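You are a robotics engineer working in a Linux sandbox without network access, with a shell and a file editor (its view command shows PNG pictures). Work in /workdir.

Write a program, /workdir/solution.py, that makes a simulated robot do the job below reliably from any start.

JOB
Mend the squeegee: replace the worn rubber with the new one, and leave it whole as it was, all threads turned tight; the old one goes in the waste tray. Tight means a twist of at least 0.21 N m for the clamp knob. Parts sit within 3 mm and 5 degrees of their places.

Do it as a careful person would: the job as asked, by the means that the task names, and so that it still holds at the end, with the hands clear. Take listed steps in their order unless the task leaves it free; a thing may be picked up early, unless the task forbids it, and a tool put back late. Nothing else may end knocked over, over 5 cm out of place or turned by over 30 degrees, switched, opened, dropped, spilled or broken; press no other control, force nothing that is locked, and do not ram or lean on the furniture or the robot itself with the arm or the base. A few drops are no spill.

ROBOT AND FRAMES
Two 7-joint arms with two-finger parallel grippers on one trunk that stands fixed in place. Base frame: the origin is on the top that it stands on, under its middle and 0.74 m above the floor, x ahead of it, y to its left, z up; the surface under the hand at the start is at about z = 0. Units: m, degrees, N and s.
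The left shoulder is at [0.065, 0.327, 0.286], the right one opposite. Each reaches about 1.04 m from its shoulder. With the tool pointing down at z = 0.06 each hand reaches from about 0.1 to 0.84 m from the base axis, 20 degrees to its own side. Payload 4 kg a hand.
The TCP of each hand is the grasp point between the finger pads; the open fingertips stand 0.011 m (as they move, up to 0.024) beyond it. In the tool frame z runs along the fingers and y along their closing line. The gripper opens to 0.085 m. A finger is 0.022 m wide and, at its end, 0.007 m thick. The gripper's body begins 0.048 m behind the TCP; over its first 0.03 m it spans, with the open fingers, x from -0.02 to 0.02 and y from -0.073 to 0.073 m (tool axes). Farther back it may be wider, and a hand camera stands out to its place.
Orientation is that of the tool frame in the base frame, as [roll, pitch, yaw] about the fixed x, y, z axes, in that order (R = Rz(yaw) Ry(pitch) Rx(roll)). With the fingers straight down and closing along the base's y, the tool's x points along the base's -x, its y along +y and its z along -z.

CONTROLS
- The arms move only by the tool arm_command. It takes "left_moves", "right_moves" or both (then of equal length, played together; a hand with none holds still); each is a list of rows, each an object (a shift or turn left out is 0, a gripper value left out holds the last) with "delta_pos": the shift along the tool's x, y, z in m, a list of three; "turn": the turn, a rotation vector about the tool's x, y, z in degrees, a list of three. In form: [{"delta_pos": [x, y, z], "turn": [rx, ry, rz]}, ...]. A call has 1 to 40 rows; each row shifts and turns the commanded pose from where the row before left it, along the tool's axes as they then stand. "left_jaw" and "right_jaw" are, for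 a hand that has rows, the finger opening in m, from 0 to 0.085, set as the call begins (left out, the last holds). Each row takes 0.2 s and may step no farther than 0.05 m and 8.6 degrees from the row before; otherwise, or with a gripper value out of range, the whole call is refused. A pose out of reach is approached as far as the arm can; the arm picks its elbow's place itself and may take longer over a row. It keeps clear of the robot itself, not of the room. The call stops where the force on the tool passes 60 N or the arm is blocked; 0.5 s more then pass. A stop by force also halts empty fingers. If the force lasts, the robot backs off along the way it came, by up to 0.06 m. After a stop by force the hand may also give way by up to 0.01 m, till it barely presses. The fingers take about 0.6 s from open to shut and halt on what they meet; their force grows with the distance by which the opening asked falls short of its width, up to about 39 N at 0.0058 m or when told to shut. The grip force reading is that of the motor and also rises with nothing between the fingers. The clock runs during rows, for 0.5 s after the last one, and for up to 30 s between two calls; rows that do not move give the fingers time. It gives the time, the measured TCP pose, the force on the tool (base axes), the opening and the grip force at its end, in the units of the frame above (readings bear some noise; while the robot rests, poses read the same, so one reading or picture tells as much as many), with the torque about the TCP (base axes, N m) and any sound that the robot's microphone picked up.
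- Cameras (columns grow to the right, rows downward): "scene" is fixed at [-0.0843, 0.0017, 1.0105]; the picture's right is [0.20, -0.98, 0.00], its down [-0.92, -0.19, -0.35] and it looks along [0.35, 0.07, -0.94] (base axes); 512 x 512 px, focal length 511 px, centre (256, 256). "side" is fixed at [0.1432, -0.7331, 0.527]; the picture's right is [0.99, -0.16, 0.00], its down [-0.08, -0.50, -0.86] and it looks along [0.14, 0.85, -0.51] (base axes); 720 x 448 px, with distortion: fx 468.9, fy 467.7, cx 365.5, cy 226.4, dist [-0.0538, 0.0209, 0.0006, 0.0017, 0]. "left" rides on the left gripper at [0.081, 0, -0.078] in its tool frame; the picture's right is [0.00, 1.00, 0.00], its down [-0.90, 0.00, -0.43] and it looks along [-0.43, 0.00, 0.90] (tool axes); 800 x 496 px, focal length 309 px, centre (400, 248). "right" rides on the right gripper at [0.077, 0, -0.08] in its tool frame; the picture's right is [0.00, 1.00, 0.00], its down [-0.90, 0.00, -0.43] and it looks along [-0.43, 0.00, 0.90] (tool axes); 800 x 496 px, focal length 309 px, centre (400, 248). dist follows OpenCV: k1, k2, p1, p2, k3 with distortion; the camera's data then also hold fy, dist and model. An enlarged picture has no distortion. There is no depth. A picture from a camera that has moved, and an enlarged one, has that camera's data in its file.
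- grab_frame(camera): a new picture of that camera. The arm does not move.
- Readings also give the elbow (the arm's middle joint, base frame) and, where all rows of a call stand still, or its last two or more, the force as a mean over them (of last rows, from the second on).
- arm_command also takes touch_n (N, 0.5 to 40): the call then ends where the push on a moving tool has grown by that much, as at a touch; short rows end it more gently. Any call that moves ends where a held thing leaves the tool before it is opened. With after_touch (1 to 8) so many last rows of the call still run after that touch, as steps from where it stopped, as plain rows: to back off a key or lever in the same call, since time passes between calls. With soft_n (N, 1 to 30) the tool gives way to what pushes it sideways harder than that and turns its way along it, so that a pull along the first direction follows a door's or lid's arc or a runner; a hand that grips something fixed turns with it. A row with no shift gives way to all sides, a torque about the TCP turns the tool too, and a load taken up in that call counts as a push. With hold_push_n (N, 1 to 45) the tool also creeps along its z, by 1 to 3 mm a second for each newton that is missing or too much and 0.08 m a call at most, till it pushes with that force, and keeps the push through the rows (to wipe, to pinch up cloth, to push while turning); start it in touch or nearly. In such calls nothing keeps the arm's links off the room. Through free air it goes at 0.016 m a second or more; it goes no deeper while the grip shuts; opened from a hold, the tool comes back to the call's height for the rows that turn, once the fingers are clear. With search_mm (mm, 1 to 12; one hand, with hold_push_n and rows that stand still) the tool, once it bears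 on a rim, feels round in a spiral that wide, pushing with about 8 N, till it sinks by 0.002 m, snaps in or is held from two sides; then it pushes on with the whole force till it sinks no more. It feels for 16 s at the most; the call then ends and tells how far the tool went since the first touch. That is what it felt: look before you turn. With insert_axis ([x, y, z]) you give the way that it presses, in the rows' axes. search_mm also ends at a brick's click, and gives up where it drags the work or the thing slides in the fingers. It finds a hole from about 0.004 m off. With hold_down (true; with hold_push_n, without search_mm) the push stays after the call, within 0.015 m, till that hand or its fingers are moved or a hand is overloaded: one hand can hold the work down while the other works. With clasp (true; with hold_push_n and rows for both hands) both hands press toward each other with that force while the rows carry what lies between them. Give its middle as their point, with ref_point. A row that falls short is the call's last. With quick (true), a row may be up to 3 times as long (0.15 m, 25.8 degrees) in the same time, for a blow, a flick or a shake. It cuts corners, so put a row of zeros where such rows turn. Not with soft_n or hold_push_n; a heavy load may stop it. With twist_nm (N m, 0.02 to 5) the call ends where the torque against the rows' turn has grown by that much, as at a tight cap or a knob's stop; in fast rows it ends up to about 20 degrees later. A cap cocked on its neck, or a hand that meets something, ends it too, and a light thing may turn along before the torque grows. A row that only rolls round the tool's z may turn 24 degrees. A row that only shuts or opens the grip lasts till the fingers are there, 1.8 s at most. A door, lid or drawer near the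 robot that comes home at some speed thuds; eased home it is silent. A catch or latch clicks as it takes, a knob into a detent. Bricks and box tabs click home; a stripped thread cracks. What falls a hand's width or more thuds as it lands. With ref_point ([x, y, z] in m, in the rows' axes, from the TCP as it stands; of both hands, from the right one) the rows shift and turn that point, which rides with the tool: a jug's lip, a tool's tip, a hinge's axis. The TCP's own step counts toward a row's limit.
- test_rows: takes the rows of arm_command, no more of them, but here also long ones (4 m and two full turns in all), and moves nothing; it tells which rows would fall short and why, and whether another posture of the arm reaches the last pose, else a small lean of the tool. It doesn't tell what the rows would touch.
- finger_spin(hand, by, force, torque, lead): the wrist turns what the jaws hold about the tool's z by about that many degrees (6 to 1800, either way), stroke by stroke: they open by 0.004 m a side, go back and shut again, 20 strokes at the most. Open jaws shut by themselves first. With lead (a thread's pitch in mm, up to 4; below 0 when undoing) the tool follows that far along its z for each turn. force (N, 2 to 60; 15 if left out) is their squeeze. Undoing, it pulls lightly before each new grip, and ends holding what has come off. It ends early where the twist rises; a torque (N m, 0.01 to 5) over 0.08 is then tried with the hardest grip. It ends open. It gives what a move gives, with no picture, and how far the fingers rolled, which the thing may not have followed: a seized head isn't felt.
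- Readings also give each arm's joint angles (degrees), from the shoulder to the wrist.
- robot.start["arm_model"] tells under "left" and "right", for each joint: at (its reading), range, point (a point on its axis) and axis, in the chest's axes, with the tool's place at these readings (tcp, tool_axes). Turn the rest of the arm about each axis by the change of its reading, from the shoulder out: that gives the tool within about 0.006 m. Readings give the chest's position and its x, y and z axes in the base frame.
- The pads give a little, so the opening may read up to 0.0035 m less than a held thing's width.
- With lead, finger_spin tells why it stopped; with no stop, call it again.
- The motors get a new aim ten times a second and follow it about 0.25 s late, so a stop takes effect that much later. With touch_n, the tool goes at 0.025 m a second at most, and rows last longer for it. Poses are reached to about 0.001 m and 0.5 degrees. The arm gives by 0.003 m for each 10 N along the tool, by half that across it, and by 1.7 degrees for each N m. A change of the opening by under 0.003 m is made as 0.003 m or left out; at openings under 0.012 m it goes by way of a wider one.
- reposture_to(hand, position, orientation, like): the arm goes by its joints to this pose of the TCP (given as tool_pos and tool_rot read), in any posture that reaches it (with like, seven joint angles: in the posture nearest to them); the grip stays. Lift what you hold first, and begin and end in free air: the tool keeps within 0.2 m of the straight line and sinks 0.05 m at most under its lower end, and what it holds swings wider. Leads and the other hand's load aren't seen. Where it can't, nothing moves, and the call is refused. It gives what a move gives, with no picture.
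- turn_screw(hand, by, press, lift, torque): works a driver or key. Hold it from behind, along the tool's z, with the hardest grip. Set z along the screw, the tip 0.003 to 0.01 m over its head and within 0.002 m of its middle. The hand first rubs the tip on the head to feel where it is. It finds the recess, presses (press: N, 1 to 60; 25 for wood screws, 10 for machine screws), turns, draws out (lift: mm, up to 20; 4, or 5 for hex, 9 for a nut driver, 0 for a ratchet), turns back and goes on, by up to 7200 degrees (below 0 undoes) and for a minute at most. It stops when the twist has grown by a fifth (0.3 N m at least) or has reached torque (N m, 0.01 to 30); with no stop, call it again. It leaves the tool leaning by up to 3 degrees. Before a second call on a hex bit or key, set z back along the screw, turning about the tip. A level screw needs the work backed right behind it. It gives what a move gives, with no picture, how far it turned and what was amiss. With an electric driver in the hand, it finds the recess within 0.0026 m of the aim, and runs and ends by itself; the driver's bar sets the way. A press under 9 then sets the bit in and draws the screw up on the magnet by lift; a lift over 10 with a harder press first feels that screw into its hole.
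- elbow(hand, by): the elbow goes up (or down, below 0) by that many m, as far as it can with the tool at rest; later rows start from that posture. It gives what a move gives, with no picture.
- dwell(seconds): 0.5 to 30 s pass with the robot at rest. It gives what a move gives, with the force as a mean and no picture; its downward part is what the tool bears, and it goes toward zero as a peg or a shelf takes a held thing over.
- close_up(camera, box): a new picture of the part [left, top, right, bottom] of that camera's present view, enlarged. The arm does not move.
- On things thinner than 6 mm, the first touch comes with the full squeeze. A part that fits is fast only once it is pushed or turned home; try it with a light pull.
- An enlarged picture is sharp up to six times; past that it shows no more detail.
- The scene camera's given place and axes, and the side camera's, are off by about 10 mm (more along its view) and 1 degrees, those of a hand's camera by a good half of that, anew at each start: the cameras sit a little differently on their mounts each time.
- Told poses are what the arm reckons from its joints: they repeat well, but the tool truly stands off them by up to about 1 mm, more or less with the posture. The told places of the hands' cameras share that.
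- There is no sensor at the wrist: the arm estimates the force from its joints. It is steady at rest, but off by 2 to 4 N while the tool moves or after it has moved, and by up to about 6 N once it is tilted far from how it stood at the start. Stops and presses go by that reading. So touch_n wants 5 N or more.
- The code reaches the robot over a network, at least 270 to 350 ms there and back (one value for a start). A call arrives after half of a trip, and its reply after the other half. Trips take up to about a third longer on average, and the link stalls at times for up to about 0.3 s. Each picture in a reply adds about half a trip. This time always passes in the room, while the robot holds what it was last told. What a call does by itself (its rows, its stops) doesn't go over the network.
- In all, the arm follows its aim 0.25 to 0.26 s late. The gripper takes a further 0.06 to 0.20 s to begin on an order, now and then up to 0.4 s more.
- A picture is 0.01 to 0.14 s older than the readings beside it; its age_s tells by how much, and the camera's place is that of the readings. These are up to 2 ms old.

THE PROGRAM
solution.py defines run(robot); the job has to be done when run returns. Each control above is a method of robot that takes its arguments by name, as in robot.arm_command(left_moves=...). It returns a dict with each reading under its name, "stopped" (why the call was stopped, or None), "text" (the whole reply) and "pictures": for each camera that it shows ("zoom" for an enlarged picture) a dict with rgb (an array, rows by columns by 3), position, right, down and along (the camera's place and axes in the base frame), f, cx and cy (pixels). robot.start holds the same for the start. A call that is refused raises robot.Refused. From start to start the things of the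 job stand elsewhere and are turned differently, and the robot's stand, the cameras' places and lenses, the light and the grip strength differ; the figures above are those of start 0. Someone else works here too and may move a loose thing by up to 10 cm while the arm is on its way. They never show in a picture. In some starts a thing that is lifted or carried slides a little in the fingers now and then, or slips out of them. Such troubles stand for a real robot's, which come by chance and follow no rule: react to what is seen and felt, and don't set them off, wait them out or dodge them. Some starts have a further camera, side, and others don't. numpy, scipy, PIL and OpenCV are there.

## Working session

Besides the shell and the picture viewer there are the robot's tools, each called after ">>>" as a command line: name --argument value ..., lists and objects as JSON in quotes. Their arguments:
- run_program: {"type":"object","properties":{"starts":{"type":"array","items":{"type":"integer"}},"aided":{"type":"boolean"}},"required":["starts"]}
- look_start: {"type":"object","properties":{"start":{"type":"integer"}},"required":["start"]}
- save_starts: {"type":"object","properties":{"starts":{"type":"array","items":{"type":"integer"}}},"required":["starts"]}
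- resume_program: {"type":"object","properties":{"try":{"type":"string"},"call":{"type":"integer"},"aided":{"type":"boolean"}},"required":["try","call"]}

Start 0 reads:
t: 0.0
left_tool_pos: [0.4098, 0.3574, 0.3339]
left_tool_rot: [180.0, 0.0, 180.0]
left_force: [0.0, 0.1, 0.0]
left_ft_torque: [0.01, 0.01, -0.01]
left_grip_width: 0.0852
left_gripper_force: 0.0
left_joint angles: [118.4, -47.1, 67.3, 96.9, 43.6, 101.4, 130.7]
left_elbow: [0.2131, 0.5931, 0.5768]
right_tool_pos: [0.375, -0.0268, 0.2713]
right_tool_rot: [-180.0, 0.0, -180.0]
right_force: [0.0, 0.0, -0.1]
right_ft_torque: [0.03, 0.02, -0.02]
right_grip_width: 0.0852
right_gripper_force: 0.1
right_joint angles: [40.1, 19.6, -5.0, 89.4, 1.7, 71.1, 134.6]
right_elbow: [0.1709, -0.2441, 0.682]
chest position: [0.0001, -0.0001, 0.2858]
chest axes: [[1.0, -0.0002, 0.0], [0.0002, 1.0, 0.0], [0.0, 0.0, 1.0]]
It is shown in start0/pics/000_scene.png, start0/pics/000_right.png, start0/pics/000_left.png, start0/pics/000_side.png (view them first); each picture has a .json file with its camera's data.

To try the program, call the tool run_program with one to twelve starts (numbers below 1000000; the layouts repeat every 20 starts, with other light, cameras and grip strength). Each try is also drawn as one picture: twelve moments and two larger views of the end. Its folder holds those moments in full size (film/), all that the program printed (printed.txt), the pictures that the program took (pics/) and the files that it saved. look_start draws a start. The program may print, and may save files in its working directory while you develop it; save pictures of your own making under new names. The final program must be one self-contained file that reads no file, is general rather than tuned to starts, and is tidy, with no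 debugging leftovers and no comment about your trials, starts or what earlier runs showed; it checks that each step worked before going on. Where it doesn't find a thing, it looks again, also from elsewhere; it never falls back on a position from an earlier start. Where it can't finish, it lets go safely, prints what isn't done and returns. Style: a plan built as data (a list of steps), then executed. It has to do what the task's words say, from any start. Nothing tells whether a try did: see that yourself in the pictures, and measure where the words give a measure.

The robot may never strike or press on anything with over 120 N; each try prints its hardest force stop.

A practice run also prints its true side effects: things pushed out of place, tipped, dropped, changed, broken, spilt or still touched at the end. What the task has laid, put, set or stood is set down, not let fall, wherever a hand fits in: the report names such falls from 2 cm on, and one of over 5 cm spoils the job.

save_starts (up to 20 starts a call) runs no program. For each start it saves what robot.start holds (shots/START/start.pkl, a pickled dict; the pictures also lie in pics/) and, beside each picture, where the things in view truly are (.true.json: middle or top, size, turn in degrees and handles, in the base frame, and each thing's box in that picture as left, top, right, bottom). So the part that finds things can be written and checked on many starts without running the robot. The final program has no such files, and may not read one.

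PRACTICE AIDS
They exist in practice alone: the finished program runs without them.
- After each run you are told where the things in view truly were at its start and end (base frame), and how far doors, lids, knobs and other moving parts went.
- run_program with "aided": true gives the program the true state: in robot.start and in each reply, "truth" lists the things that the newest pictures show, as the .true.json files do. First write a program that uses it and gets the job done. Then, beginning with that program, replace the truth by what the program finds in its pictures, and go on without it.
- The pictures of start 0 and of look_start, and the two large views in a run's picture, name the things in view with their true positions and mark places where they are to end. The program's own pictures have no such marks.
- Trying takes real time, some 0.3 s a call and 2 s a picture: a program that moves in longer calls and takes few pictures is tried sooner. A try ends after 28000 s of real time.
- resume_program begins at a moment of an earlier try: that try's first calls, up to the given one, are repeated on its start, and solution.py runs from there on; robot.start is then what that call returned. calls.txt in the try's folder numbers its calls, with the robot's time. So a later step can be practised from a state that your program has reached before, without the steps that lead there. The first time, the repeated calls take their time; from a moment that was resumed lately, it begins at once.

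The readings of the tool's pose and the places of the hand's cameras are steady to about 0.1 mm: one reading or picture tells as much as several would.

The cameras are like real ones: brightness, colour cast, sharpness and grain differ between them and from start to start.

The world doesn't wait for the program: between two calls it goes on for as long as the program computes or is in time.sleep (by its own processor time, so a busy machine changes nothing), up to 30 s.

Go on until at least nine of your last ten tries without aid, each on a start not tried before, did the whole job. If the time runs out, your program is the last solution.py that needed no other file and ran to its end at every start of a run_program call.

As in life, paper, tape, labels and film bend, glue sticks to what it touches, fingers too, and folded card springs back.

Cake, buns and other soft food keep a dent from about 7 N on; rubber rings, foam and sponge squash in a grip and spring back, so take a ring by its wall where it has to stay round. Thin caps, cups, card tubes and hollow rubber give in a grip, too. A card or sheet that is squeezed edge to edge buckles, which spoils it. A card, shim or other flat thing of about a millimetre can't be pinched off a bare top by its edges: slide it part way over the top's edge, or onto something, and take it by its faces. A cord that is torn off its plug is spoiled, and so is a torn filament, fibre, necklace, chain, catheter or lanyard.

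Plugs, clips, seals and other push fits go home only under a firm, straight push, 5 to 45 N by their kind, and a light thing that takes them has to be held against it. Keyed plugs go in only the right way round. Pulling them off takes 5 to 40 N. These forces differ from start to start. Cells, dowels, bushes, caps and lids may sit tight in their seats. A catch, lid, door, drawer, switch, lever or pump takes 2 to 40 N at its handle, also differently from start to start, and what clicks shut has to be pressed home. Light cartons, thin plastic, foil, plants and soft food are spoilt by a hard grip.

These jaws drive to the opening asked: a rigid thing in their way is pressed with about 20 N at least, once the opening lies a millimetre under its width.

```bash
cd /workdir; ls -laR . | head -50; cat start0/pics/*.json; nproc; python3 -c "import cv2, scipy, numpy; print(cv2.__version__, scipy.__version__, numpy.__version__)"
```

```text
.:
total 16
drwxr-xr-x  4 agent agent 4096 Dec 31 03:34 .
drwxr-xr-x 22 root  root  4096 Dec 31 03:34 ..
drwxr-xr-x  2 agent agent 4096 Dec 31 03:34 pics
drwxr-xr-x  3 agent agent 4096 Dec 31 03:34 start0

./pics:
total 8
drwxr-xr-x 2 agent agent 4096 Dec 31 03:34 .
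drwxr-xr-x 4 agent agent 4096 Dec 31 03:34 ..

./start0:
total 12
drwxr-xr-x 3 agent agent 4096 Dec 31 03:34 .
drwxr-xr-x 4 agent agent 4096 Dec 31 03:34 ..
drwxr-xr-x 2 agent agent 4096 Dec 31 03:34 pics

./start0/pics:
total 1864
drwxr-xr-x 2 agent agent   4096 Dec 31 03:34 .
drwxr-xr-x 3 agent agent   4096 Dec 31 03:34 ..
-rw-r--r-- 1 agent agent    194 Jan  1  1970 000_left.json
-rw-r--r-- 1 agent agent 539349 Jan  1  1970 000_left.png
-rw-r--r-- 1 agent agent    195 Jan  1  1970 000_right.json
-rw-r--r-- 1 agent agent 450960 Jan  1  1970 000_right.png
-rw-r--r-- 1 agent agent    198 Jan  1  1970 000_scene.json
-rw-r--r-- 1 agent agent 379467 Jan  1  1970 000_scene.png
-rw-r--r-- 1 agent agent    275 Jan  1  1970 000_side.json
-rw-r--r-- 1 agent agent 504018 Jan  1  1970 000_side.png
{"position": [0.3279, 0.3583, 0.4109], "right": [-0.0027, 1.0, -0.0006], "down": [0.902, 0.0027, 0.4317], "along": [0.4317, 0.0006, -0.902], "f": 308.9, "cx": 400.0, "cy": 248.0, "age_s": 0.031}{"position": [0.2983, -0.0271, 0.3515], "right": [-0.001, 1.0, 0.0005], "down": [0.9025, 0.0007, 0.4308], "along": [0.4308, 0.0008, -0.9025], "f": 308.9, "cx": 400.0, "cy": 248.0, "age_s": 0.053}{"position": [-0.0843, 0.0017, 1.0105], "right": [0.2014, -0.9795, 0.0], "down": [-0.9166, -0.1885, -0.3526], "along": [0.3453, 0.071, -0.9358], "f": 510.8, "cx": 256.0, "cy": 256.0, "age_s": 0.032}{"position": [0.1432, -0.7331, 0.527], "right": [0.9877, -0.1566, 0.0], "down": [-0.0793, -0.5002, -0.8623], "along": [0.135, 0.8516, -0.5065], "f": 468.9, "cx": 365.5, "cy": 226.4, "fy": 467.7, "dist": [-0.0538, 0.0209, 0.0006, 0.0017, 0], "model": "radial", "age_s": 0.037}2
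4.12.0 1.16.1 2.3.5
```

View /workdir/start0/pics/000_scene.png

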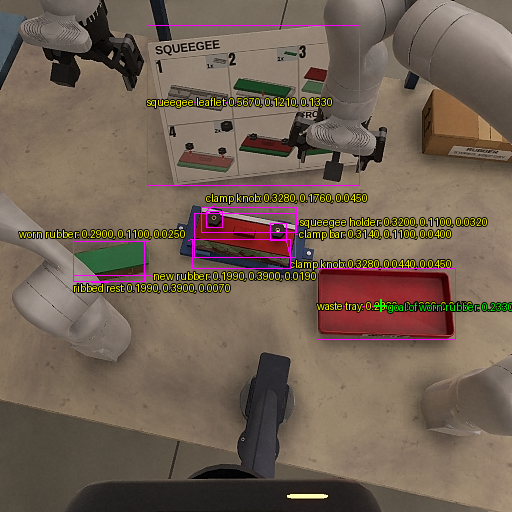

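View /workdir/start0/pics/000_right.png

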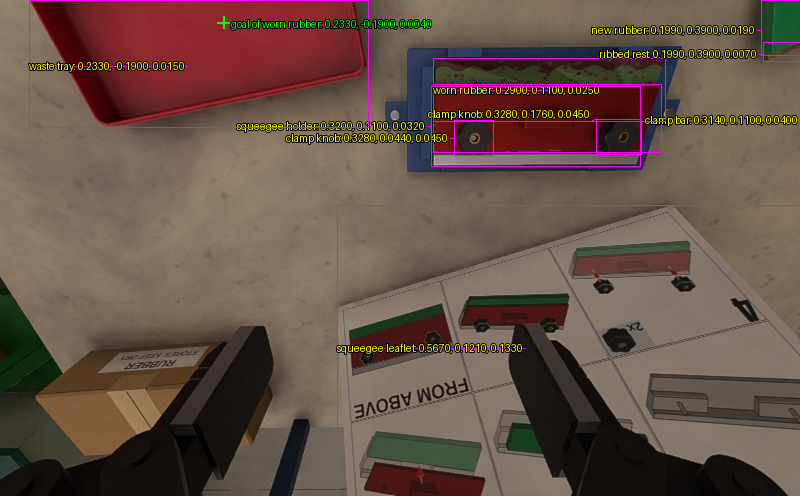

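View /workdir/start0/pics/000_left.png

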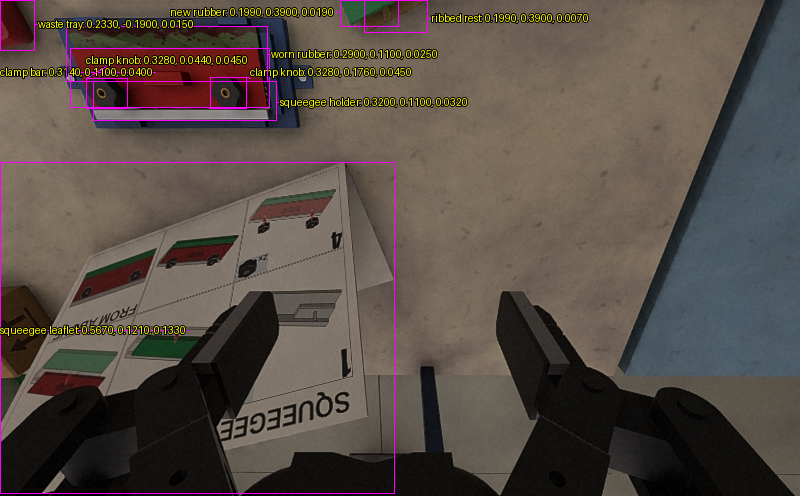

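View /workdir/start0/pics/000_side.png

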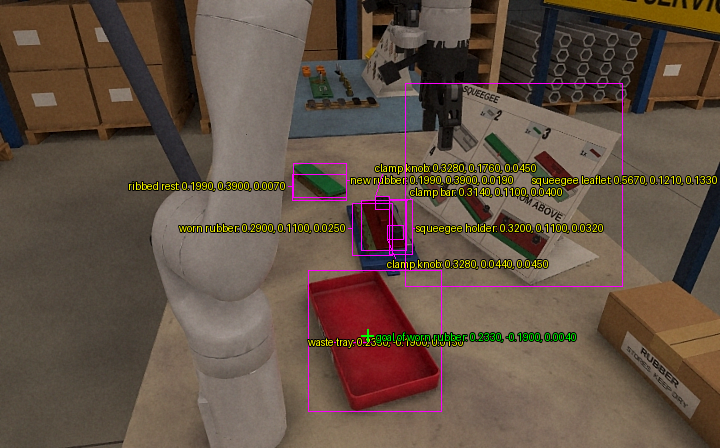

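>>> save_starts --starts '[0,1,2,3,4,5,6,7,8,9,10,11,12,13,14,15,16,17,18,19]'

```text
shots/0: start.pkl, pics/000_scene.true.json, pics/000_right.true.json, pics/000_left.true.json, pics/000_side.true.json
shots/1: start.pkl, pics/000_scene.true.json, pics/000_right.true.json, pics/000_left.true.json, pics/000_side.true.json
shots/2: start.pkl, pics/000_scene.true.json, pics/000_right.true.json, pics/000_left.true.json, pics/000_side.true.json
shots/3: start.pkl, pics/000_scene.true.json, pics/000_right.true.json, pics/000_left.true.json, pics/000_side.true.json
shots/4: start.pkl, pics/000_scene.true.json, pics/000_right.true.json, pics/000_left.true.json, pics/000_side.true.json
shots/5: start.pkl, pics/000_scene.true.json, pics/000_right.true.json, pics/000_left.true.json, pics/000_side.true.json
shots/6: start.pkl, pics/000_scene.true.json, pics/000_right.true.json, pics/000_left.true.json, pics/000_side.true.json
shots/7: start.pkl, pics/000_scene.true.json, pics/000_right.true.json, pics/000_left.true.json, pics/000_side.true.json
shots/8: start.pkl, pics/000_scene.true.json, pics/000_right.true.json, pics/000_left.true.json, pics/000_side.true.json
shots/9: start.pkl, pics/000_scene.true.json, pics/000_right.true.json, pics/000_left.true.json, pics/000_side.true.json
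shots/10: start.pkl, pics/000_scene.true.json, pics/000_right.true.json, pics/000_left.true.json, pics/000_side.true.json
shots/11: start.pkl, pics/000_scene.true.json, pics/000_right.true.json, pics/000_left.true.json, pics/000_side.true.json
shots/12: start.pkl, pics/000_scene.true.json, pics/000_right.true.json, pics/000_left.true.json, pics/000_side.true.json
shots/13: start.pkl, pics/000_scene.true.json, pics/000_right.true.json, pics/000_left.true.json, pics/000_side.true.json
shots/14: start.pkl, pics/000_scene.true.json, pics/000_right.true.json, pics/000_left.true.json, pics/000_side.true.json
shots/15: start.pkl, pics/000_scene.true.json, pics/000_right.true.json, pics/000_left.true.json, pics/000_side.true.json
shots/16: start.pkl, pics/000_scene.true.json, pics/000_right.true.json, pics/000_left.true.json, pics/000_side.true.json
shots/17: start.pkl, pics/000_scene.true.json, pics/000_right.true.json, pics/000_left.true.json, pics/000_side.true.json
shots/18: start.pkl, pics/000_scene.true.json, pics/000_right.true.json, pics/000_left.true.json, pics/000_side.true.json
shots/19: start.pkl, pics/000_scene.true.json, pics/000_right.true.json, pics/000_left.true.json, pics/000_side.true.json
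```

```bash
cd /workdir; ls -R shots/0 shots/1; cat shots/0/pics/000_scene.true.json; echo; python3 -c "
import pickle
d=pickle.load(open('shots/0/start.pkl','rb'))
for k,v in d.items():
    if k=='pictures':
        for c,p in v.items(): print(c,{a:(b if a!='rgb' else b.shape) for a,b in p.items()})
    else: print(k,repr(v))
"
```

```text
shots/0:
pics
start.pkl

shots/0/pics:
000_left.json
000_left.png
000_left.true.json
000_right.json
000_right.png
000_right.true.json
000_scene.json
000_scene.png
000_scene.true.json
000_side.json
000_side.png
000_side.true.json

shots/1:
pics
start.pkl

shots/1/pics:
000_left.json
000_left.png
000_left.true.json
000_right.json
000_right.png
000_right.true.json
000_scene.json
000_scene.png
000_scene.true.json
000_side.json
000_side.png
000_side.true.json
{"time_s": 0.0, "things": [{"name": "new rubber", "centre": [0.199, 0.39, 0.019], "size": [0.2, 0.05, 0.01], "yaw": -66.0, "tilt": 0, "foot_top_z": [0.014, 0.024], "box": [73, 241, 149, 275]}, {"name": "clamp bar", "centre": [0.314, 0.11, 0.04], "size": [0.2, 0.057, 0.021], "yaw": -90.0, "tilt": 0, "foot_top_z": [0.029, 0.05], "box": [194, 213, 295, 257]}, {"name": "clamp knob", "centre": [0.328, 0.176, 0.045], "size": [0.031, 0.03, 0.021], "yaw": -90.0, "tilt": 0, "foot_top_z": [0.034, 0.055], "box": [206, 211, 222, 227]}, {"name": "clamp knob", "centre": [0.328, 0.044, 0.045], "size": [0.031, 0.03, 0.021], "yaw": -90.0, "tilt": 0, "foot_top_z": [0.034, 0.055], "box": [270, 223, 286, 240]}, {"name": "worn rubber", "centre": [0.29, 0.11, 0.025], "size": [0.2, 0.05, 0.01], "yaw": -90.0, "tilt": 0, "foot_top_z": [0.02, 0.029], "box": [192, 239, 290, 268]}, {"name": "waste", "top": [0.233, -0.19, 0.004], "size": [0.254, 0.124], "yaw": -80.0}, {"name": "squeegee holder", "centre": [0.32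, 0.11, 0.032], "size": [0.2, 0.07, 0.035], "yaw": -90.0, "tilt": 0, "foot_top_z": [0.014, 0.049], "box": [201, 207, 296, 232]}, {"name": "squeegee leaflet", "centre": [0.567, 0.121, 0.133], "size": [0.42, 0.193, 0.265], "yaw": -71.0, "tilt": 0, "foot_top_z": [0.0, 0.265], "box": [147, 25, 359, 185]}, {"name": "waste tray", "centre": [0.233, -0.19, 0.015], "size": [0.26, 0.13, 0.03], "yaw": -80.0, "tilt": 0, "foot_top_z": [0.0, 0.03], "box": [317, 268, 455, 339]}, {"name": "ribbed rest", "centre": [0.199, 0.39, 0.007], "size": [0.17, 0.07, 0.014], "yaw": -66.0, "tilt": 0, "foot_top_z": [0.0, 0.014], "box": [73, 241, 144, 281]}]}
stopped None
text 't: 0.0\nleft_tool_pos: [0.4098, 0.3574, 0.3339]\nleft_tool_rot: [180.0, 0.0, 180.0]\nleft_force: [0.0, 0.1, 0.0]\nleft_ft_torque: [0.01, 0.01, -0.01]\nleft_grip_width: 0.0852\nleft_gripper_force: 0.0\nleft_joint angles: [118.4, -47.1, 67.3, 96.9, 43.6, 101.4, 130.7]\nleft_elbow: [0.2131, 0.5931, 0.5768]\nright_tool_pos: [0.375, -0.0268, 0.2713]\nright_tool_rot: [-180.0, 0.0, -180.0]\nright_force: [0.0, 0.0, -0.1]\nright_ft_torque: [0.03, 0.02, -0.02]\nright_grip_width: 0.0852\nright_gripper_force: 0.1\nright_joint angles: [40.1, 19.6, -5.0, 89.4, 1.7, 71.1, 134.6]\nright_elbow: [0.1709, -0.2441, 0.682]\nchest position: [0.0001, -0.0001, 0.2858]\nchest axes: [[1.0, -0.0002, 0.0], [0.0002, 1.0, 0.0], [0.0, 0.0, 1.0]]'
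t 0.0
left_tool_pos [0.4098, 0.3574, 0.3339]
left_tool_rot [180.0, 0.0, 180.0]
left_force [0.0, 0.1, 0.0]
left_ft_torque [0.01, 0.01, -0.01]
left_grip_width 0.0852
left_gripper_force 0.0
left_joint angles [118.4, -47.1, 67.3, 96.9, 43.6, 101.4, 130.7]
left_elbow [0.2131, 0.5931, 0.5768]
right_tool_pos [0.375, -0.0268, 0.2713]
right_tool_rot [-180.0, 0.0, -180.0]
right_force [0.0, 0.0, -0.1]
right_ft_torque [0.03, 0.02, -0.02]
right_grip_width 0.0852
right_gripper_force 0.1
right_joint angles [40.1, 19.6, -5.0, 89.4, 1.7, 71.1, 134.6]
right_elbow [0.1709, -0.2441, 0.682]
chest position [0.0001, -0.0001, 0.2858]
chest axes [[1.0, -0.0002, 0.0], [0.0002, 1.0, 0.0], [0.0, 0.0, 1.0]]
scene {'position': array([-0.0843,  0.0017,  1.0105]), 'right': array([ 0.2014, -0.9795,  0.    ]), 'down': array([-0.9166, -0.1885, -0.3526]), 'along': array([ 0.3453,  0.071 , -0.9358]), 'f': 510.8, 'cx': 256.0, 'cy': 256.0, 'age_s': 0.032, 'rgb': (512, 512, 3)}
right {'position': array([ 0.2983, -0.0271,  0.3515]), 'right': array([-1.e-03,  1.e+00,  5.e-04]), 'down': array([9.025e-01, 7.000e-04, 4.308e-01]), 'along': array([ 4.308e-01,  8.000e-04, -9.025e-01]), 'f': 308.9, 'cx': 400.0, 'cy': 248.0, 'age_s': 0.053, 'rgb': (496, 800, 3)}
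left {'position': array([0.3279, 0.3583, 0.4109]), 'right': array([-2.7e-03,  1.0e+00, -6.0e-04]), 'down': array([0.902 , 0.0027, 0.4317]), 'along': array([ 4.317e-01,  6.000e-04, -9.020e-01]), 'f': 308.9, 'cx': 400.0, 'cy': 248.0, 'age_s': 0.031, 'rgb': (496, 800, 3)}
side {'position': array([ 0.1432, -0.7331,  0.527 ]), 'right': array([ 0.9877, -0.1566,  0.    ]), 'down': array([-0.0793, -0.5002, -0.8623]), 'along': array([ 0.135 ,  0.8516, -0.5065]), 'f': 468.9, 'cx': 365.5, 'cy': 226.4, 'fy': 467.7, 'dist': array([-0.0538,  0.0209,  0.0006,  0.0017,  0.    ]), 'model': 'radial', 'age_s': 0.037, 'rgb': (448, 720, 3)}
arm_model {'left': {'at': [118.36, -47.09, 67.29, 96.91, 43.62, 101.44, 130.73], 'range': [[-175.0, 175.0], [-126.0, 126.0], [-175.0, 175.0], [2.0, 145.0], [-175.0, 175.0], [-117.0, 117.0], [-175.0, 175.0]], 'point': [[0.06, 0.33, -0.1283], [0.0647, 0.3274, 0.0], [0.1435, 0.46, 0.1433], [0.2127, 0.5933, 0.2908], [0.342, 0.4362, 0.3365], [0.4097, 0.3575, 0.3576], [0.4097, 0.3574, 0.1901]], 'axis': [[0.0, 0.0, -1.0], [0.88, -0.475, 0.0], [0.3479, 0.6446, 0.6808], [0.638, 0.3693, -0.6757], [0.6401, -0.7421, 0.1988], [0.7572, 0.6532, 0.0006], [0.0007, 0.0001, -1.0]], 'slides': [False, False, False, False, False, False, False], 'tcp': [0.4098, 0.3574, 0.0481], 'tool_axes': [[-1.0, -0.0009, -0.0007], [-0.0009, 1.0, 0.0001], [0.0007, 0.0001, -1.0]]}, 'right': {'at': [40.07, 19.61, -5.03, 89.36, 1.73, 71.09, 134.59], 'range': [[-175.0, 175.0], [-126.0, 126.0], [-175.0, 175.0], [2.0, 145.0], [-175.0, 175.0], [-117.0, 117.0], [-175.0, 175.0]], 'point': [[0.06, -0.33, -0.1283], [0.0635, -0.3341, 0.0], [0.1216, -0.2935, 0.1982], [0.1712, -0.2435, 0.3966], [0.3052, -0.0986, 0.3293], [0.3754, -0.0272, 0.295], [0.3752, -0.0269, 0.1275]], 'axis': [[0.0, 0.0, 1.0], [-0.6437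, 0.7652, 0.0], [-0.2569, -0.2161, -0.942], [-0.7045, 0.7091, 0.0294], [-0.6644, -0.6736, 0.3238], [-0.7117, 0.7025, 0.0009], [0.0004, -0.0009, 1.0]], 'slides': [False, False, False, False, False, False, False], 'tcp': [0.3752, -0.0268, -0.0145], 'tool_axes': [[-1.0, 0.0006, 0.0004], [0.0006, 1.0, 0.0009], [-0.0004, 0.0009, -1.0]]}}
```

```bash
cd /workdir; cat > summ.py <<'E'
import pickle, json, glob
for s in range(20):
    d=pickle.load(open(f'shots/{s}/start.pkl','rb'))
    print('==',s,list(d['pictures']),'L',d['left_tool_pos'],d['left_tool_rot'],'R',d['right_tool_pos'],d['right_tool_rot'],d['chest position'],d['pictures']['scene']['position'],d['pictures']['scene']['f'],d['pictures']['left']['f'])
    seen={}
    for f in sorted(glob.glob(f'shots/{s}/pics/*.true.json')):
        for t in json.load(open(f))['things']:
            k=(t['name'],tuple(t.get('centre',t.get('top'))))
            seen[k]=t
    for k in sorted(seen):
        t=seen[k]
        print('   ',k[0],k[1],t['size'],t['yaw'],t.get('foot_top_z'))
E
python3 summ.py
```

```text
== 0 ['scene', 'right', 'left', 'side'] L [0.4098, 0.3574, 0.3339] [180.0, 0.0, 180.0] R [0.375, -0.0268, 0.2713] [-180.0, 0.0, -180.0] [0.0001, -0.0001, 0.2858] [-0.0843  0.0017  1.0105] 510.8 308.9
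    clamp bar (0.314, 0.11, 0.04) [0.2, 0.057, 0.021] -90.0 [0.029, 0.05]
    clamp knob (0.328, 0.044, 0.045) [0.031, 0.03, 0.021] -90.0 [0.034, 0.055]
    clamp knob (0.328, 0.176, 0.045) [0.031, 0.03, 0.021] -90.0 [0.034, 0.055]
    new rubber (0.199, 0.39, 0.019) [0.2, 0.05, 0.01] -66.0 [0.014, 0.024]
    ribbed rest (0.199, 0.39, 0.007) [0.17, 0.07, 0.014] -66.0 [0.0, 0.014]
    squeegee holder (0.32, 0.11, 0.032) [0.2, 0.07, 0.035] -90.0 [0.014, 0.049]
    squeegee leaflet (0.567, 0.121, 0.133) [0.42, 0.193, 0.265] -71.0 [0.0, 0.265]
    waste (0.233, -0.19, 0.004) [0.254, 0.124] -80.0 None
    waste tray (0.233, -0.19, 0.015) [0.26, 0.13, 0.03] -80.0 [0.0, 0.03]
    worn rubber (0.29, 0.11, 0.025) [0.2, 0.05, 0.01] -90.0 [0.02, 0.029]
== 1 ['scene', 'right', 'left', 'side'] L [0.4216, 0.183, 0.3393] [-180.0, 0.0, 179.9] R [0.4802, -0.2553, 0.3397] [180.0, 0.0, 180.0] [0.0001, -0.0001, 0.2859] [ 0.0315 -0.0476  1.0893] 510.9 308.9
    carton (0.72, -0.45, 0.04) [0.24, 0.12, 0.08] -85.0 [0.0, 0.08]
    clamp bar (0.364, 0.01, 0.04) [0.2, 0.057, 0.021] -90.0 [0.029, 0.05]
    clamp knob (0.378, -0.056, 0.045) [0.031, 0.03, 0.021] -90.0 [0.034, 0.055]
    clamp knob (0.378, 0.076, 0.045) [0.031, 0.03, 0.021] -90.0 [0.034, 0.055]
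    new rubber (0.316, 0.317, 0.019) [0.2, 0.05, 0.01] -113.0 [0.014, 0.024]
    ribbed rest (0.316, 0.317, 0.007) [0.17, 0.07, 0.014] -113.0 [0.0, 0.014]
    squeegee holder (0.37, 0.01, 0.032) [0.2, 0.07, 0.035] -90.0 [0.014, 0.049]
    squeegee leaflet (0.612, -0.05, 0.133) [0.42, 0.193, 0.265] -101.0 [0.0, 0.265]
    waste (0.355, -0.339, 0.004) [0.254, 0.124] -109.0 None
    waste tray (0.355, -0.339, 0.015) [0.26, 0.13, 0.03] -109.0 [0.0, 0.03]
    worn rubber (0.34, 0.01, 0.025) [0.2, 0.05, 0.01] -90.0 [0.02, 0.029]
== 2 ['scene', 'right', 'left', 'side'] L [0.4904, 0.3519, 0.2939] [-180.0, 0.0, -180.0] R [0.4417, -0.1271, 0.3349] [180.0, 0.0, -180.0] [0.0001, 0.0001, 0.2857] [-0.0778  0.057   1.0789] 625.2 308.9
    clamp bar (0.314, 0.06, 0.04) [0.2, 0.057, 0.021] -90.0 [0.029, 0.05]
    clamp knob (0.328, -0.006, 0.045) [0.031, 0.03, 0.021] -90.0 [0.034, 0.055]
    clamp knob (0.328, 0.126, 0.045) [0.031, 0.03, 0.021] -90.0 [0.034, 0.055]
    new rubber (0.231, 0.309, 0.019) [0.2, 0.05, 0.01] -112.0 [0.014, 0.024]
    ribbed rest (0.231, 0.309, 0.007) [0.17, 0.07, 0.014] -112.0 [0.0, 0.014]
    squeegee holder (0.32, 0.06, 0.032) [0.2, 0.07, 0.035] -90.0 [0.014, 0.049]
    squeegee leaflet (0.543, 0.152, 0.133) [0.42, 0.193, 0.265] -91.0 [0.0, 0.265]
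    waste (0.391, -0.296, 0.004) [0.254, 0.124] -85.0 None
    waste tray (0.391, -0.296, 0.015) [0.26, 0.13, 0.03] -85.0 [0.0, 0.03]
    worn rubber (0.29, 0.06, 0.025) [0.2, 0.05, 0.01] -90.0 [0.02, 0.029]
== 3 ['scene', 'right', 'left', 'side'] L [0.4918, 0.3892, 0.3434] [-180.0, 0.0, -179.9] R [0.5355, -0.0876, 0.2648] [180.0, 0.1, -180.0] [-0.0001, 0.0, 0.2857] [0.3123 0.0323 1.1045] 537.1 308.9
    carton (0.72, -0.35, 0.04) [0.24, 0.12, 0.08] -85.0 [0.0, 0.08]
    clamp bar (0.364, 0.11, 0.04) [0.2, 0.057, 0.021] -90.0 [0.029, 0.05]
    clamp knob (0.378, 0.044, 0.045) [0.031, 0.03, 0.021] -90.0 [0.034, 0.055]
    clamp knob (0.378, 0.176, 0.045) [0.031, 0.03, 0.021] -90.0 [0.034, 0.055]
    new rubber (0.308, 0.435, 0.019) [0.2, 0.05, 0.01] -79.0 [0.014, 0.024]
    ribbed rest (0.308, 0.435, 0.007) [0.17, 0.07, 0.014] -79.0 [0.0, 0.014]
    squeegee holder (0.37, 0.11, 0.032) [0.2, 0.07, 0.035] -90.0 [0.014, 0.049]
    squeegee leaflet (0.576, 0.003, 0.133) [0.42, 0.193, 0.265] -91.0 [0.0, 0.265]
    waste (0.249, -0.219, 0.004) [0.254, 0.124] -96.0 None
    waste tray (0.249, -0.219, 0.015) [0.26, 0.13, 0.03] -96.0 [0.0, 0.03]
    worn rubber (0.34, 0.11, 0.025) [0.2, 0.05, 0.01] -90.0 [0.02, 0.029]
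== 4 ['scene', 'right', 'left', 'side'] L [0.4432, 0.122, 0.3409] [-180.0, 0.0, 180.0] R [0.4606, -0.2901, 0.347] [180.0, 0.1, 179.9] [0.0002, 0.0, 0.2859] [ 0.0199 -0.2168  1.0848] 480.2 308.9
    clamp bar (0.364, -0.04, 0.04) [0.2, 0.057, 0.021] -90.0 [0.029, 0.05]
    clamp knob (0.378, -0.106, 0.045) [0.031, 0.03, 0.021] -90.0 [0.034, 0.055]
    clamp knob (0.378, 0.026, 0.045) [0.031, 0.03, 0.021] -90.0 [0.034, 0.055]
    new rubber (0.392, 0.301, 0.019) [0.2, 0.05, 0.01] -54.0 [0.014, 0.024]
    ribbed rest (0.392, 0.301, 0.007) [0.17, 0.07, 0.014] -54.0 [0.0, 0.014]
    squeegee holder (0.37, -0.04, 0.032) [0.2, 0.07, 0.035] -90.0 [0.014, 0.049]
    squeegee leaflet (0.582, -0.104, 0.133) [0.42, 0.193, 0.265] -99.0 [0.0, 0.265]
    waste (0.286, -0.376, 0.004) [0.254, 0.124] -58.0 None
    waste tray (0.286, -0.376, 0.015) [0.26, 0.13, 0.03] -58.0 [0.0, 0.03]
    worn rubber (0.34, -0.04, 0.025) [0.2, 0.05, 0.01] -90.0 [0.02, 0.029]
== 5 ['scene', 'right', 'left', 'side'] L [0.4256, 0.1743, 0.3353] [180.0, 0.0, 180.0] R [0.4261, -0.1729, 0.3376] [179.9, 0.1, 180.0] [-0.0, 0.0, 0.2858] [ 0.048  -0.1013  1.0622] 508.4 308.9
    clamp bar (0.364, 0.01, 0.04) [0.2, 0.057, 0.021] -90.0 [0.029, 0.05]
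    clamp knob (0.378, -0.056, 0.045) [0.031, 0.03, 0.021] -90.0 [0.034, 0.055]
    clamp knob (0.378, 0.076, 0.045) [0.031, 0.03, 0.021] -90.0 [0.034, 0.055]
    new rubber (0.333, 0.325, 0.019) [0.2, 0.05, 0.01] -112.0 [0.014, 0.024]
    ribbed rest (0.333, 0.325, 0.007) [0.17, 0.07, 0.014] -112.0 [0.0, 0.014]
    squeegee holder (0.37, 0.01, 0.032) [0.2, 0.07, 0.035] -90.0 [0.014, 0.049]
    squeegee leaflet (0.658, 0.008, 0.133) [0.42, 0.193, 0.265] -109.0 [0.0, 0.265]
    waste (0.275, -0.326, 0.004) [0.254, 0.124] -109.0 None
    waste tray (0.275, -0.326, 0.015) [0.26, 0.13, 0.03] -109.0 [0.0, 0.03]
    worn rubber (0.34, 0.01, 0.025) [0.2, 0.05, 0.01] -90.0 [0.02, 0.029]
== 6 ['scene', 'right', 'left', 'side'] L [0.411, 0.2059, 0.3556] [179.9, -0.1, -180.0] R [0.4522, -0.0817, 0.3575] [179.9, 0.1, -179.9] [0.0, -0.0, 0.2859] [-0.0121 -0.1197  1.0293] 504.4 308.9
    clamp bar (0.364, 0.06, 0.04) [0.2, 0.057, 0.021] -90.0 [0.029, 0.05]
    clamp knob (0.378, -0.006, 0.045) [0.031, 0.03, 0.021] -90.0 [0.034, 0.055]
    clamp knob (0.378, 0.126, 0.045) [0.031, 0.03, 0.021] -90.0 [0.034, 0.055]
    new rubber (0.287, 0.347, 0.019) [0.2, 0.05, 0.01] -119.0 [0.014, 0.024]
    ribbed rest (0.287, 0.347, 0.007) [0.17, 0.07, 0.014] -119.0 [0.0, 0.014]
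    squeegee holder (0.37, 0.06, 0.032) [0.2, 0.07, 0.035] -90.0 [0.014, 0.049]
    squeegee leaflet (0.666, 0.08, 0.133) [0.42, 0.193, 0.265] -76.0 [0.0, 0.265]
    waste (0.288, -0.287, 0.004) [0.254, 0.124] -117.0 None
    waste tray (0.288, -0.287, 0.015) [0.26, 0.13, 0.03] -117.0 [0.0, 0.03]
    worn rubber (0.34, 0.06, 0.025) [0.2, 0.05, 0.01] -90.0 [0.02, 0.029]
== 7 ['scene', 'right', 'left', 'side'] L [0.4344, 0.1518, 0.276] [-180.0, 0.1, -179.9] R [0.43, -0.1644, 0.3235] [179.9, 0.1, 179.8] [-0.0001, -0.0001, 0.2857] [ 0.6673 -0.3427  1.0018] 476.0 308.9
    clamp bar (0.59, 0.014, 0.04) [0.2, 0.057, 0.021] 0.0 [0.029, 0.05]
    clamp knob (0.524, 0.028, 0.045) [0.031, 0.03, 0.021] 0.0 [0.034, 0.055]
    clamp knob (0.656, 0.028, 0.045) [0.031, 0.03, 0.021] 0.0 [0.034, 0.055]
    new rubber (0.357, -0.089, 0.019) [0.2, 0.05, 0.01] 10.0 [0.014, 0.024]
    ribbed rest (0.357, -0.089, 0.007) [0.17, 0.07, 0.014] 10.0 [0.0, 0.014]
    squeegee holder (0.59, 0.02, 0.032) [0.2, 0.07, 0.035] 0.0 [0.014, 0.049]
    squeegee leaflet (0.516, 0.273, 0.133) [0.42, 0.193, 0.265] -11.0 [0.0, 0.265]
    waste (0.864, -0.089, 0.004) [0.254, 0.124] -23.0 None
    worn rubber (0.59, -0.01, 0.025) [0.2, 0.05, 0.01] 0.0 [0.02, 0.029]
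== 8 ['scene', 'right', 'left', 'side'] L [0.509, 0.3057, 0.3114] [-180.0, 0.1, 180.0] R [0.3726, -0.0527, 0.3331] [-180.0, 0.0, 180.0] [-0.0002, -0.0, 0.286] [0.179  0.1264 1.0907] 534.0 308.9
    clamp bar (0.364, 0.06, 0.04) [0.2, 0.057, 0.021] -90.0 [0.029, 0.05]
    clamp knob (0.378, -0.006, 0.045) [0.031, 0.03, 0.021] -90.0 [0.034, 0.055]
    clamp knob (0.378, 0.126, 0.045) [0.031, 0.03, 0.021] -90.0 [0.034, 0.055]
    new rubber (0.31, 0.363, 0.019) [0.2, 0.05, 0.01] -115.0 [0.014, 0.024]
    ribbed rest (0.31, 0.363, 0.007) [0.17, 0.07, 0.014] -115.0 [0.0, 0.014]
    squeegee holder (0.37, 0.06, 0.032) [0.2, 0.07, 0.035] -90.0 [0.014, 0.049]
    squeegee leaflet (0.563, -0.02, 0.133) [0.42, 0.193, 0.265] -94.0 [0.0, 0.265]
    waste (0.315, -0.24, 0.004) [0.254, 0.124] -71.0 None
    waste tray (0.315, -0.24, 0.015) [0.26, 0.13, 0.03] -71.0 [0.0, 0.03]
    worn rubber (0.34, 0.06, 0.025) [0.2, 0.05, 0.01] -90.0 [0.02, 0.029]
== 9 ['scene', 'right', 'left', 'side'] L [0.4306, 0.1613, 0.3602] [-180.0, 0.0, 180.0] R [0.5028, -0.2061, 0.2521] [179.9, 0.0, 180.0] [0.0001, -0.0, 0.2858] [-0.0099 -0.0252  1.0279] 548.1 308.9
    carton (0.72, -0.45, 0.04) [0.24, 0.12, 0.08] -85.0 [0.0, 0.08]
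    clamp bar (0.364, 0.01, 0.04) [0.2, 0.057, 0.021] -90.0 [0.029, 0.05]
    clamp knob (0.378, -0.056, 0.045) [0.031, 0.03, 0.021] -90.0 [0.034, 0.055]
    clamp knob (0.378, 0.076, 0.045) [0.031, 0.03, 0.021] -90.0 [0.034, 0.055]
    new rubber (0.277, 0.278, 0.019) [0.2, 0.05, 0.01] -104.0 [0.014, 0.024]
    ribbed rest (0.277, 0.278, 0.007) [0.17, 0.07, 0.014] -104.0 [0.0, 0.014]
    squeegee holder (0.37, 0.01, 0.032) [0.2, 0.07, 0.035] -90.0 [0.014, 0.049]
    squeegee leaflet (0.573, 0.073, 0.133) [0.42, 0.193, 0.265] -97.0 [0.0, 0.265]
    waste (0.258, -0.278, 0.004) [0.254, 0.124] -79.0 None
    waste tray (0.258, -0.278, 0.015) [0.26, 0.13, 0.03] -79.0 [0.0, 0.03]
    worn rubber (0.34, 0.01, 0.025) [0.2, 0.05, 0.01] -90.0 [0.02, 0.029]
== 10 ['scene', 'right', 'left', 'side'] L [0.4074, 0.2129, 0.2836] [180.0, 0.1, -180.0] R [0.5002, -0.2135, 0.2888] [-180.0, 0.0, 179.9] [-0.0001, 0.0, 0.2858] [ 0.0296 -0.1194  1.0443] 527.2 308.9
    carton (0.67, -0.45, 0.04) [0.24, 0.12, 0.08] -85.0 [0.0, 0.08]
    clamp bar (0.314, 0.01, 0.04) [0.2, 0.057, 0.021] -90.0 [0.029, 0.05]
    clamp knob (0.328, -0.056, 0.045) [0.031, 0.03, 0.021] -90.0 [0.034, 0.055]
    clamp knob (0.328, 0.076, 0.045) [0.031, 0.03, 0.021] -90.0 [0.034, 0.055]
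    new rubber (0.303, 0.29, 0.019) [0.2, 0.05, 0.01] -82.0 [0.014, 0.024]
    ribbed rest (0.303, 0.29, 0.007) [0.17, 0.07, 0.014] -82.0 [0.0, 0.014]
    squeegee holder (0.32, 0.01, 0.032) [0.2, 0.07, 0.035] -90.0 [0.014, 0.049]
    squeegee leaflet (0.619, -0.055, 0.133) [0.42, 0.193, 0.265] -90.0 [0.0, 0.265]
    waste (0.208, -0.304, 0.004) [0.254, 0.124] -91.0 None
    waste tray (0.208, -0.304, 0.015) [0.26, 0.13, 0.03] -91.0 [0.0, 0.03]
    worn rubber (0.29, 0.01, 0.025) [0.2, 0.05, 0.01] -90.0 [0.02, 0.029]
== 11 ['scene', 'right', 'left', 'side'] L [0.4539, 0.0758, 0.3478] [-180.0, 0.1, -179.9] R [0.4838, -0.3647, 0.2553] [180.0, 0.0, -180.0] [-0.0001, 0.0, 0.286] [-0.0493 -0.0711  1.1153] 614.5 308.9
    carton (0.72, -0.55, 0.04) [0.24, 0.12, 0.08] -85.0 [0.0, 0.08]
    clamp bar (0.364, -0.09, 0.04) [0.2, 0.057, 0.021] -90.0 [0.029, 0.05]
    clamp knob (0.378, -0.156, 0.045) [0.031, 0.03, 0.021] -90.0 [0.034, 0.055]
    clamp knob (0.378, -0.024, 0.045) [0.031, 0.03, 0.021] -90.0 [0.034, 0.055]
    new rubber (0.248, 0.231, 0.019) [0.2, 0.05, 0.01] -99.0 [0.014, 0.024]
    ribbed rest (0.248, 0.231, 0.007) [0.17, 0.07, 0.014] -99.0 [0.0, 0.014]
    squeegee holder (0.37, -0.09, 0.032) [0.2, 0.07, 0.035] -90.0 [0.014, 0.049]
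    squeegee leaflet (0.594, -0.009, 0.133) [0.42, 0.193, 0.265] -106.0 [0.0, 0.265]
    waste (0.455, -0.414, 0.004) [0.254, 0.124] -78.0 None
    waste tray (0.455, -0.414, 0.015) [0.26, 0.13, 0.03] -78.0 [0.0, 0.03]
    worn rubber (0.34, -0.09, 0.025) [0.2, 0.05, 0.01] -90.0 [0.02, 0.029]
== 12 ['scene', 'right', 'left', 'side'] L [0.542, 0.0384, 0.3027] [180.0, 0.0, -180.0] R [0.4395, -0.3208, 0.2832] [179.9, 0.1, 179.9] [0.0001, -0.0, 0.2858] [-0.0212 -0.2547  1.0346] 479.6 308.9
    carton (0.72, -0.55, 0.04) [0.24, 0.12, 0.08] -85.0 [0.0, 0.08]
    clamp bar (0.364, -0.09, 0.04) [0.2, 0.057, 0.021] -90.0 [0.029, 0.05]
    clamp knob (0.378, -0.156, 0.045) [0.031, 0.03, 0.021] -90.0 [0.034, 0.055]
    clamp knob (0.378, -0.024, 0.045) [0.031, 0.03, 0.021] -90.0 [0.034, 0.055]
    new rubber (0.393, 0.247, 0.019) [0.2, 0.05, 0.01] -127.0 [0.014, 0.024]
    ribbed rest (0.393, 0.247, 0.007) [0.17, 0.07, 0.014] -127.0 [0.0, 0.014]
    squeegee holder (0.37, -0.09, 0.032) [0.2, 0.07, 0.035] -90.0 [0.014, 0.049]
    squeegee leaflet (0.635, -0.05, 0.133) [0.42, 0.193, 0.265] -97.0 [0.0, 0.265]
    waste (0.298, -0.415, 0.004) [0.254, 0.124] -87.0 None
    waste tray (0.298, -0.415, 0.015) [0.26, 0.13, 0.03] -87.0 [0.0, 0.03]
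    worn rubber (0.34, -0.09, 0.025) [0.2, 0.05, 0.01] -90.0 [0.02, 0.029]
== 13 ['scene', 'right', 'left', 'side'] L [0.3643, 0.0934, 0.3487] [-179.9, 0.0, 179.9] R [0.4597, -0.2894, 0.2667] [180.0, 0.0, -180.0] [0.0001, 0.0, 0.2859] [-0.0211 -0.0395  1.07  ] 561.9 308.9
    carton (0.62, -0.5, 0.04) [0.24, 0.12, 0.08] -85.0 [0.0, 0.08]
    clamp bar (0.264, -0.04, 0.04) [0.2, 0.057, 0.021] -90.0 [0.029, 0.05]
    clamp knob (0.278, -0.106, 0.045) [0.031, 0.03, 0.021] -90.0 [0.034, 0.055]
    clamp knob (0.278, 0.026, 0.045) [0.031, 0.03, 0.021] -90.0 [0.034, 0.055]
    new rubber (0.148, 0.202, 0.019) [0.2, 0.05, 0.01] -96.0 [0.014, 0.024]
    ribbed rest (0.148, 0.202, 0.007) [0.17, 0.07, 0.014] -96.0 [0.0, 0.014]
    squeegee holder (0.27, -0.04, 0.032) [0.2, 0.07, 0.035] -90.0 [0.014, 0.049]
    squeegee leaflet (0.513, 0.058, 0.133) [0.42, 0.193, 0.265] -88.0 [0.0, 0.265]
    waste (0.267, -0.357, 0.004) [0.254, 0.124] -101.0 None
    waste tray (0.267, -0.357, 0.015) [0.26, 0.13, 0.03] -101.0 [0.0, 0.03]
    worn rubber (0.24, -0.04, 0.025) [0.2, 0.05, 0.01] -90.0 [0.02, 0.029]
== 14 ['scene', 'right', 'left', 'side'] L [0.3678, 0.0765, 0.3537] [180.0, -0.1, -180.0] R [0.5619, -0.3955, 0.2538] [-180.0, -0.1, 179.9] [0.0001, -0.0001, 0.2858] [-0.0329  0.0936  0.995 ] 449.4 308.9
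    carton (0.57, -0.5, 0.04) [0.24, 0.12, 0.08] -85.0 [0.0, 0.08]
    clamp bar (0.214, -0.04, 0.04) [0.2, 0.057, 0.021] -90.0 [0.029, 0.05]
    clamp knob (0.228, -0.106, 0.045) [0.031, 0.03, 0.021] -90.0 [0.034, 0.055]
    clamp knob (0.228, 0.026, 0.045) [0.031, 0.03, 0.021] -90.0 [0.034, 0.055]
    new rubber (0.262, 0.215, 0.019) [0.2, 0.05, 0.01] -80.0 [0.014, 0.024]
    ribbed rest (0.262, 0.215, 0.007) [0.17, 0.07, 0.014] -80.0 [0.0, 0.014]
    squeegee holder (0.22, -0.04, 0.032) [0.2, 0.07, 0.035] -90.0 [0.014, 0.049]
    squeegee leaflet (0.454, -0.063, 0.133) [0.42, 0.193, 0.265] -91.0 [0.0, 0.265]
    waste (0.244, -0.355, 0.004) [0.254, 0.124] -89.0 None
    waste tray (0.244, -0.355, 0.015) [0.26, 0.13, 0.03] -89.0 [0.0, 0.03]
    worn rubber (0.19, -0.04, 0.025) [0.2, 0.05, 0.01] -90.0 [0.02, 0.029]
== 15 ['scene', 'right', 'left', 'side'] L [0.4499, 0.0948, 0.2816] [-180.0, 0.0, -180.0] R [0.4602, -0.2897, 0.2877] [-180.0, 0.0, -180.0] [-0.0001, 0.0001, 0.2859] [-0.1402 -0.1677  1.0905] 516.2 308.9
    carton (0.67, -0.5, 0.04) [0.24, 0.12, 0.08] -85.0 [0.0, 0.08]
    clamp bar (0.314, -0.04, 0.04) [0.2, 0.057, 0.021] -90.0 [0.029, 0.05]
    clamp knob (0.328, -0.106, 0.045) [0.031, 0.03, 0.021] -90.0 [0.034, 0.055]
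    clamp knob (0.328, 0.026, 0.045) [0.031, 0.03, 0.021] -90.0 [0.034, 0.055]
    new rubber (0.219, 0.254, 0.019) [0.2, 0.05, 0.01] -70.0 [0.014, 0.024]
    ribbed rest (0.219, 0.254, 0.007) [0.17, 0.07, 0.014] -70.0 [0.0, 0.014]
    squeegee holder (0.32, -0.04, 0.032) [0.2, 0.07, 0.035] -90.0 [0.014, 0.049]
    squeegee leaflet (0.59, 0.049, 0.133) [0.42, 0.193, 0.265] -99.0 [0.0, 0.265]
    waste (0.379, -0.399, 0.004) [0.254, 0.124] -57.0 None
    waste tray (0.379, -0.399, 0.015) [0.26, 0.13, 0.03] -57.0 [0.0, 0.03]
    worn rubber (0.29, -0.04, 0.025) [0.2, 0.05, 0.01] -90.0 [0.02, 0.029]
== 16 ['scene', 'right', 'left', 'side'] L [0.4731, 0.2669, 0.2691] [-180.0, 0.0, 180.0] R [0.4511, -0.0876, 0.2681] [-180.0, 0.0, -180.0] [-0.0, 0.0, 0.2858] [-0.0146  0.0797  1.1029] 573.7 308.9
    carton (0.62, -0.4, 0.04) [0.24, 0.12, 0.08] -85.0 [0.0, 0.08]
    clamp bar (0.264, 0.06, 0.04) [0.2, 0.057, 0.021] -90.0 [0.029, 0.05]
    clamp knob (0.278, -0.006, 0.045) [0.031, 0.03, 0.021] -90.0 [0.034, 0.055]
    clamp knob (0.278, 0.126, 0.045) [0.031, 0.03, 0.021] -90.0 [0.034, 0.055]
    new rubber (0.183, 0.34, 0.019) [0.2, 0.05, 0.01] -92.0 [0.014, 0.024]
    ribbed rest (0.183, 0.34, 0.007) [0.17, 0.07, 0.014] -92.0 [0.0, 0.014]
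    squeegee holder (0.27, 0.06, 0.032) [0.2, 0.07, 0.035] -90.0 [0.014, 0.049]
    squeegee leaflet (0.576, -0.048, 0.133) [0.42, 0.193, 0.265] -89.0 [0.0, 0.265]
    waste (0.317, -0.245, 0.004) [0.254, 0.124] -122.0 None
    waste tray (0.317, -0.245, 0.015) [0.26, 0.13, 0.03] -122.0 [0.0, 0.03]
    worn rubber (0.24, 0.06, 0.025) [0.2, 0.05, 0.01] -90.0 [0.02, 0.029]
== 17 ['scene', 'right', 'left', 'side'] L [0.3682, 0.0764, 0.3364] [-180.0, 0.0, 180.0] R [0.4683, -0.2771, 0.3412] [180.0, 0.1, 179.9] [0.0, 0.0001, 0.2859] [-0.0751 -0.1597  1.0601] 488.3 308.9
    carton (0.67, -0.5, 0.04) [0.24, 0.12, 0.08] -85.0 [0.0, 0.08]
    clamp bar (0.314, -0.04, 0.04) [0.2, 0.057, 0.021] -90.0 [0.029, 0.05]
    clamp knob (0.328, -0.106, 0.045) [0.031, 0.03, 0.021] -90.0 [0.034, 0.055]
    clamp knob (0.328, 0.026, 0.045) [0.031, 0.03, 0.021] -90.0 [0.034, 0.055]
    new rubber (0.281, 0.285, 0.019) [0.2, 0.05, 0.01] -77.0 [0.014, 0.024]
    ribbed rest (0.281, 0.285, 0.007) [0.17, 0.07, 0.014] -77.0 [0.0, 0.014]
    squeegee holder (0.32, -0.04, 0.032) [0.2, 0.07, 0.035] -90.0 [0.014, 0.049]
    squeegee leaflet (0.554, -0.073, 0.133) [0.42, 0.193, 0.265] -89.0 [0.0, 0.265]
    waste (0.242, -0.38, 0.004) [0.254, 0.124] -84.0 None
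    waste tray (0.242, -0.38, 0.015) [0.26, 0.13, 0.03] -84.0 [0.0, 0.03]
    worn rubber (0.29, -0.04, 0.025) [0.2, 0.05, 0.01] -90.0 [0.02, 0.029]
== 18 ['scene', 'right', 'left', 'side'] L [0.4042, 0.2186, 0.3566] [180.0, -0.1, 179.9] R [0.5032, -0.2052, 0.294] [179.9, 0.0, -180.0] [0.0001, -0.0, 0.2858] [ 0.2579 -0.1827  1.1606] 559.9 308.9
    carton (0.67, -0.45, 0.04) [0.24, 0.12, 0.08] -85.0 [0.0, 0.08]
    clamp bar (0.314, 0.01, 0.04) [0.2, 0.057, 0.021] -90.0 [0.029, 0.05]
    clamp knob (0.328, -0.056, 0.045) [0.031, 0.03, 0.021] -90.0 [0.034, 0.055]
    clamp knob (0.328, 0.076, 0.045) [0.031, 0.03, 0.021] -90.0 [0.034, 0.055]
    new rubber (0.277, 0.335, 0.019) [0.2, 0.05, 0.01] -86.0 [0.014, 0.024]
    ribbed rest (0.277, 0.335, 0.007) [0.17, 0.07, 0.014] -86.0 [0.0, 0.014]
    squeegee holder (0.32, 0.01, 0.032) [0.2, 0.07, 0.035] -90.0 [0.014, 0.049]
    squeegee leaflet (0.501, 0.131, 0.133) [0.42, 0.193, 0.265] -84.0 [0.0, 0.265]
    waste (0.447, -0.318, 0.004) [0.254, 0.124] -58.0 None
    waste tray (0.447, -0.318, 0.015) [0.26, 0.13, 0.03] -58.0 [0.0, 0.03]
    worn rubber (0.29, 0.01, 0.025) [0.2, 0.05, 0.01] -90.0 [0.02, 0.029]
== 19 ['scene', 'right', 'left', 'side'] L [0.4333, 0.1529, 0.2883] [-180.0, -0.1, -179.9] R [0.4784, -0.2569, 0.2863] [180.0, 0.0, -180.0] [-0.0001, -0.0, 0.2857] [-0.0177 -0.0414  0.9958] 557.0 308.9
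    carton (0.72, -0.5, 0.04) [0.24, 0.12, 0.08] -85.0 [0.0, 0.08]
    clamp bar (0.364, -0.04, 0.04) [0.2, 0.057, 0.021] -90.0 [0.029, 0.05]
    clamp knob (0.378, -0.106, 0.045) [0.031, 0.03, 0.021] -90.0 [0.034, 0.055]
    clamp knob (0.378, 0.026, 0.045) [0.031, 0.03, 0.021] -90.0 [0.034, 0.055]
    new rubber (0.333, 0.227, 0.019) [0.2, 0.05, 0.01] -119.0 [0.014, 0.024]
    ribbed rest (0.333, 0.227, 0.007) [0.17, 0.07, 0.014] -119.0 [0.0, 0.014]
    squeegee holder (0.37, -0.04, 0.032) [0.2, 0.07, 0.035] -90.0 [0.014, 0.049]
    squeegee leaflet (0.649, -0.004, 0.133) [0.42, 0.193, 0.265] -75.0 [0.0, 0.265]
    waste (0.251, -0.304, 0.004) [0.254, 0.124] -71.0 None
    waste tray (0.251, -0.304, 0.015) [0.26, 0.13, 0.03] -71.0 [0.0, 0.03]
    worn rubber (0.34, -0.04, 0.025) [0.2, 0.05, 0.01] -90.0 [0.02, 0.029]
```

```bash
cd /workdir; python3 -c "
from PIL import Image
for k in range(0,20,6):
    ims=[Image.open(f'shots/{s}/pics/000_scene.png') for s in range(k,min(k+6,20))]
    M=Image.new('RGB',(512*3,512*2))
    for i,im in enumerate(ims): M.paste(im,((i%3)*512,(i//3)*512))
    M.save(f'/tmp/m{k}.png')
"
```

```text
(no output)
```

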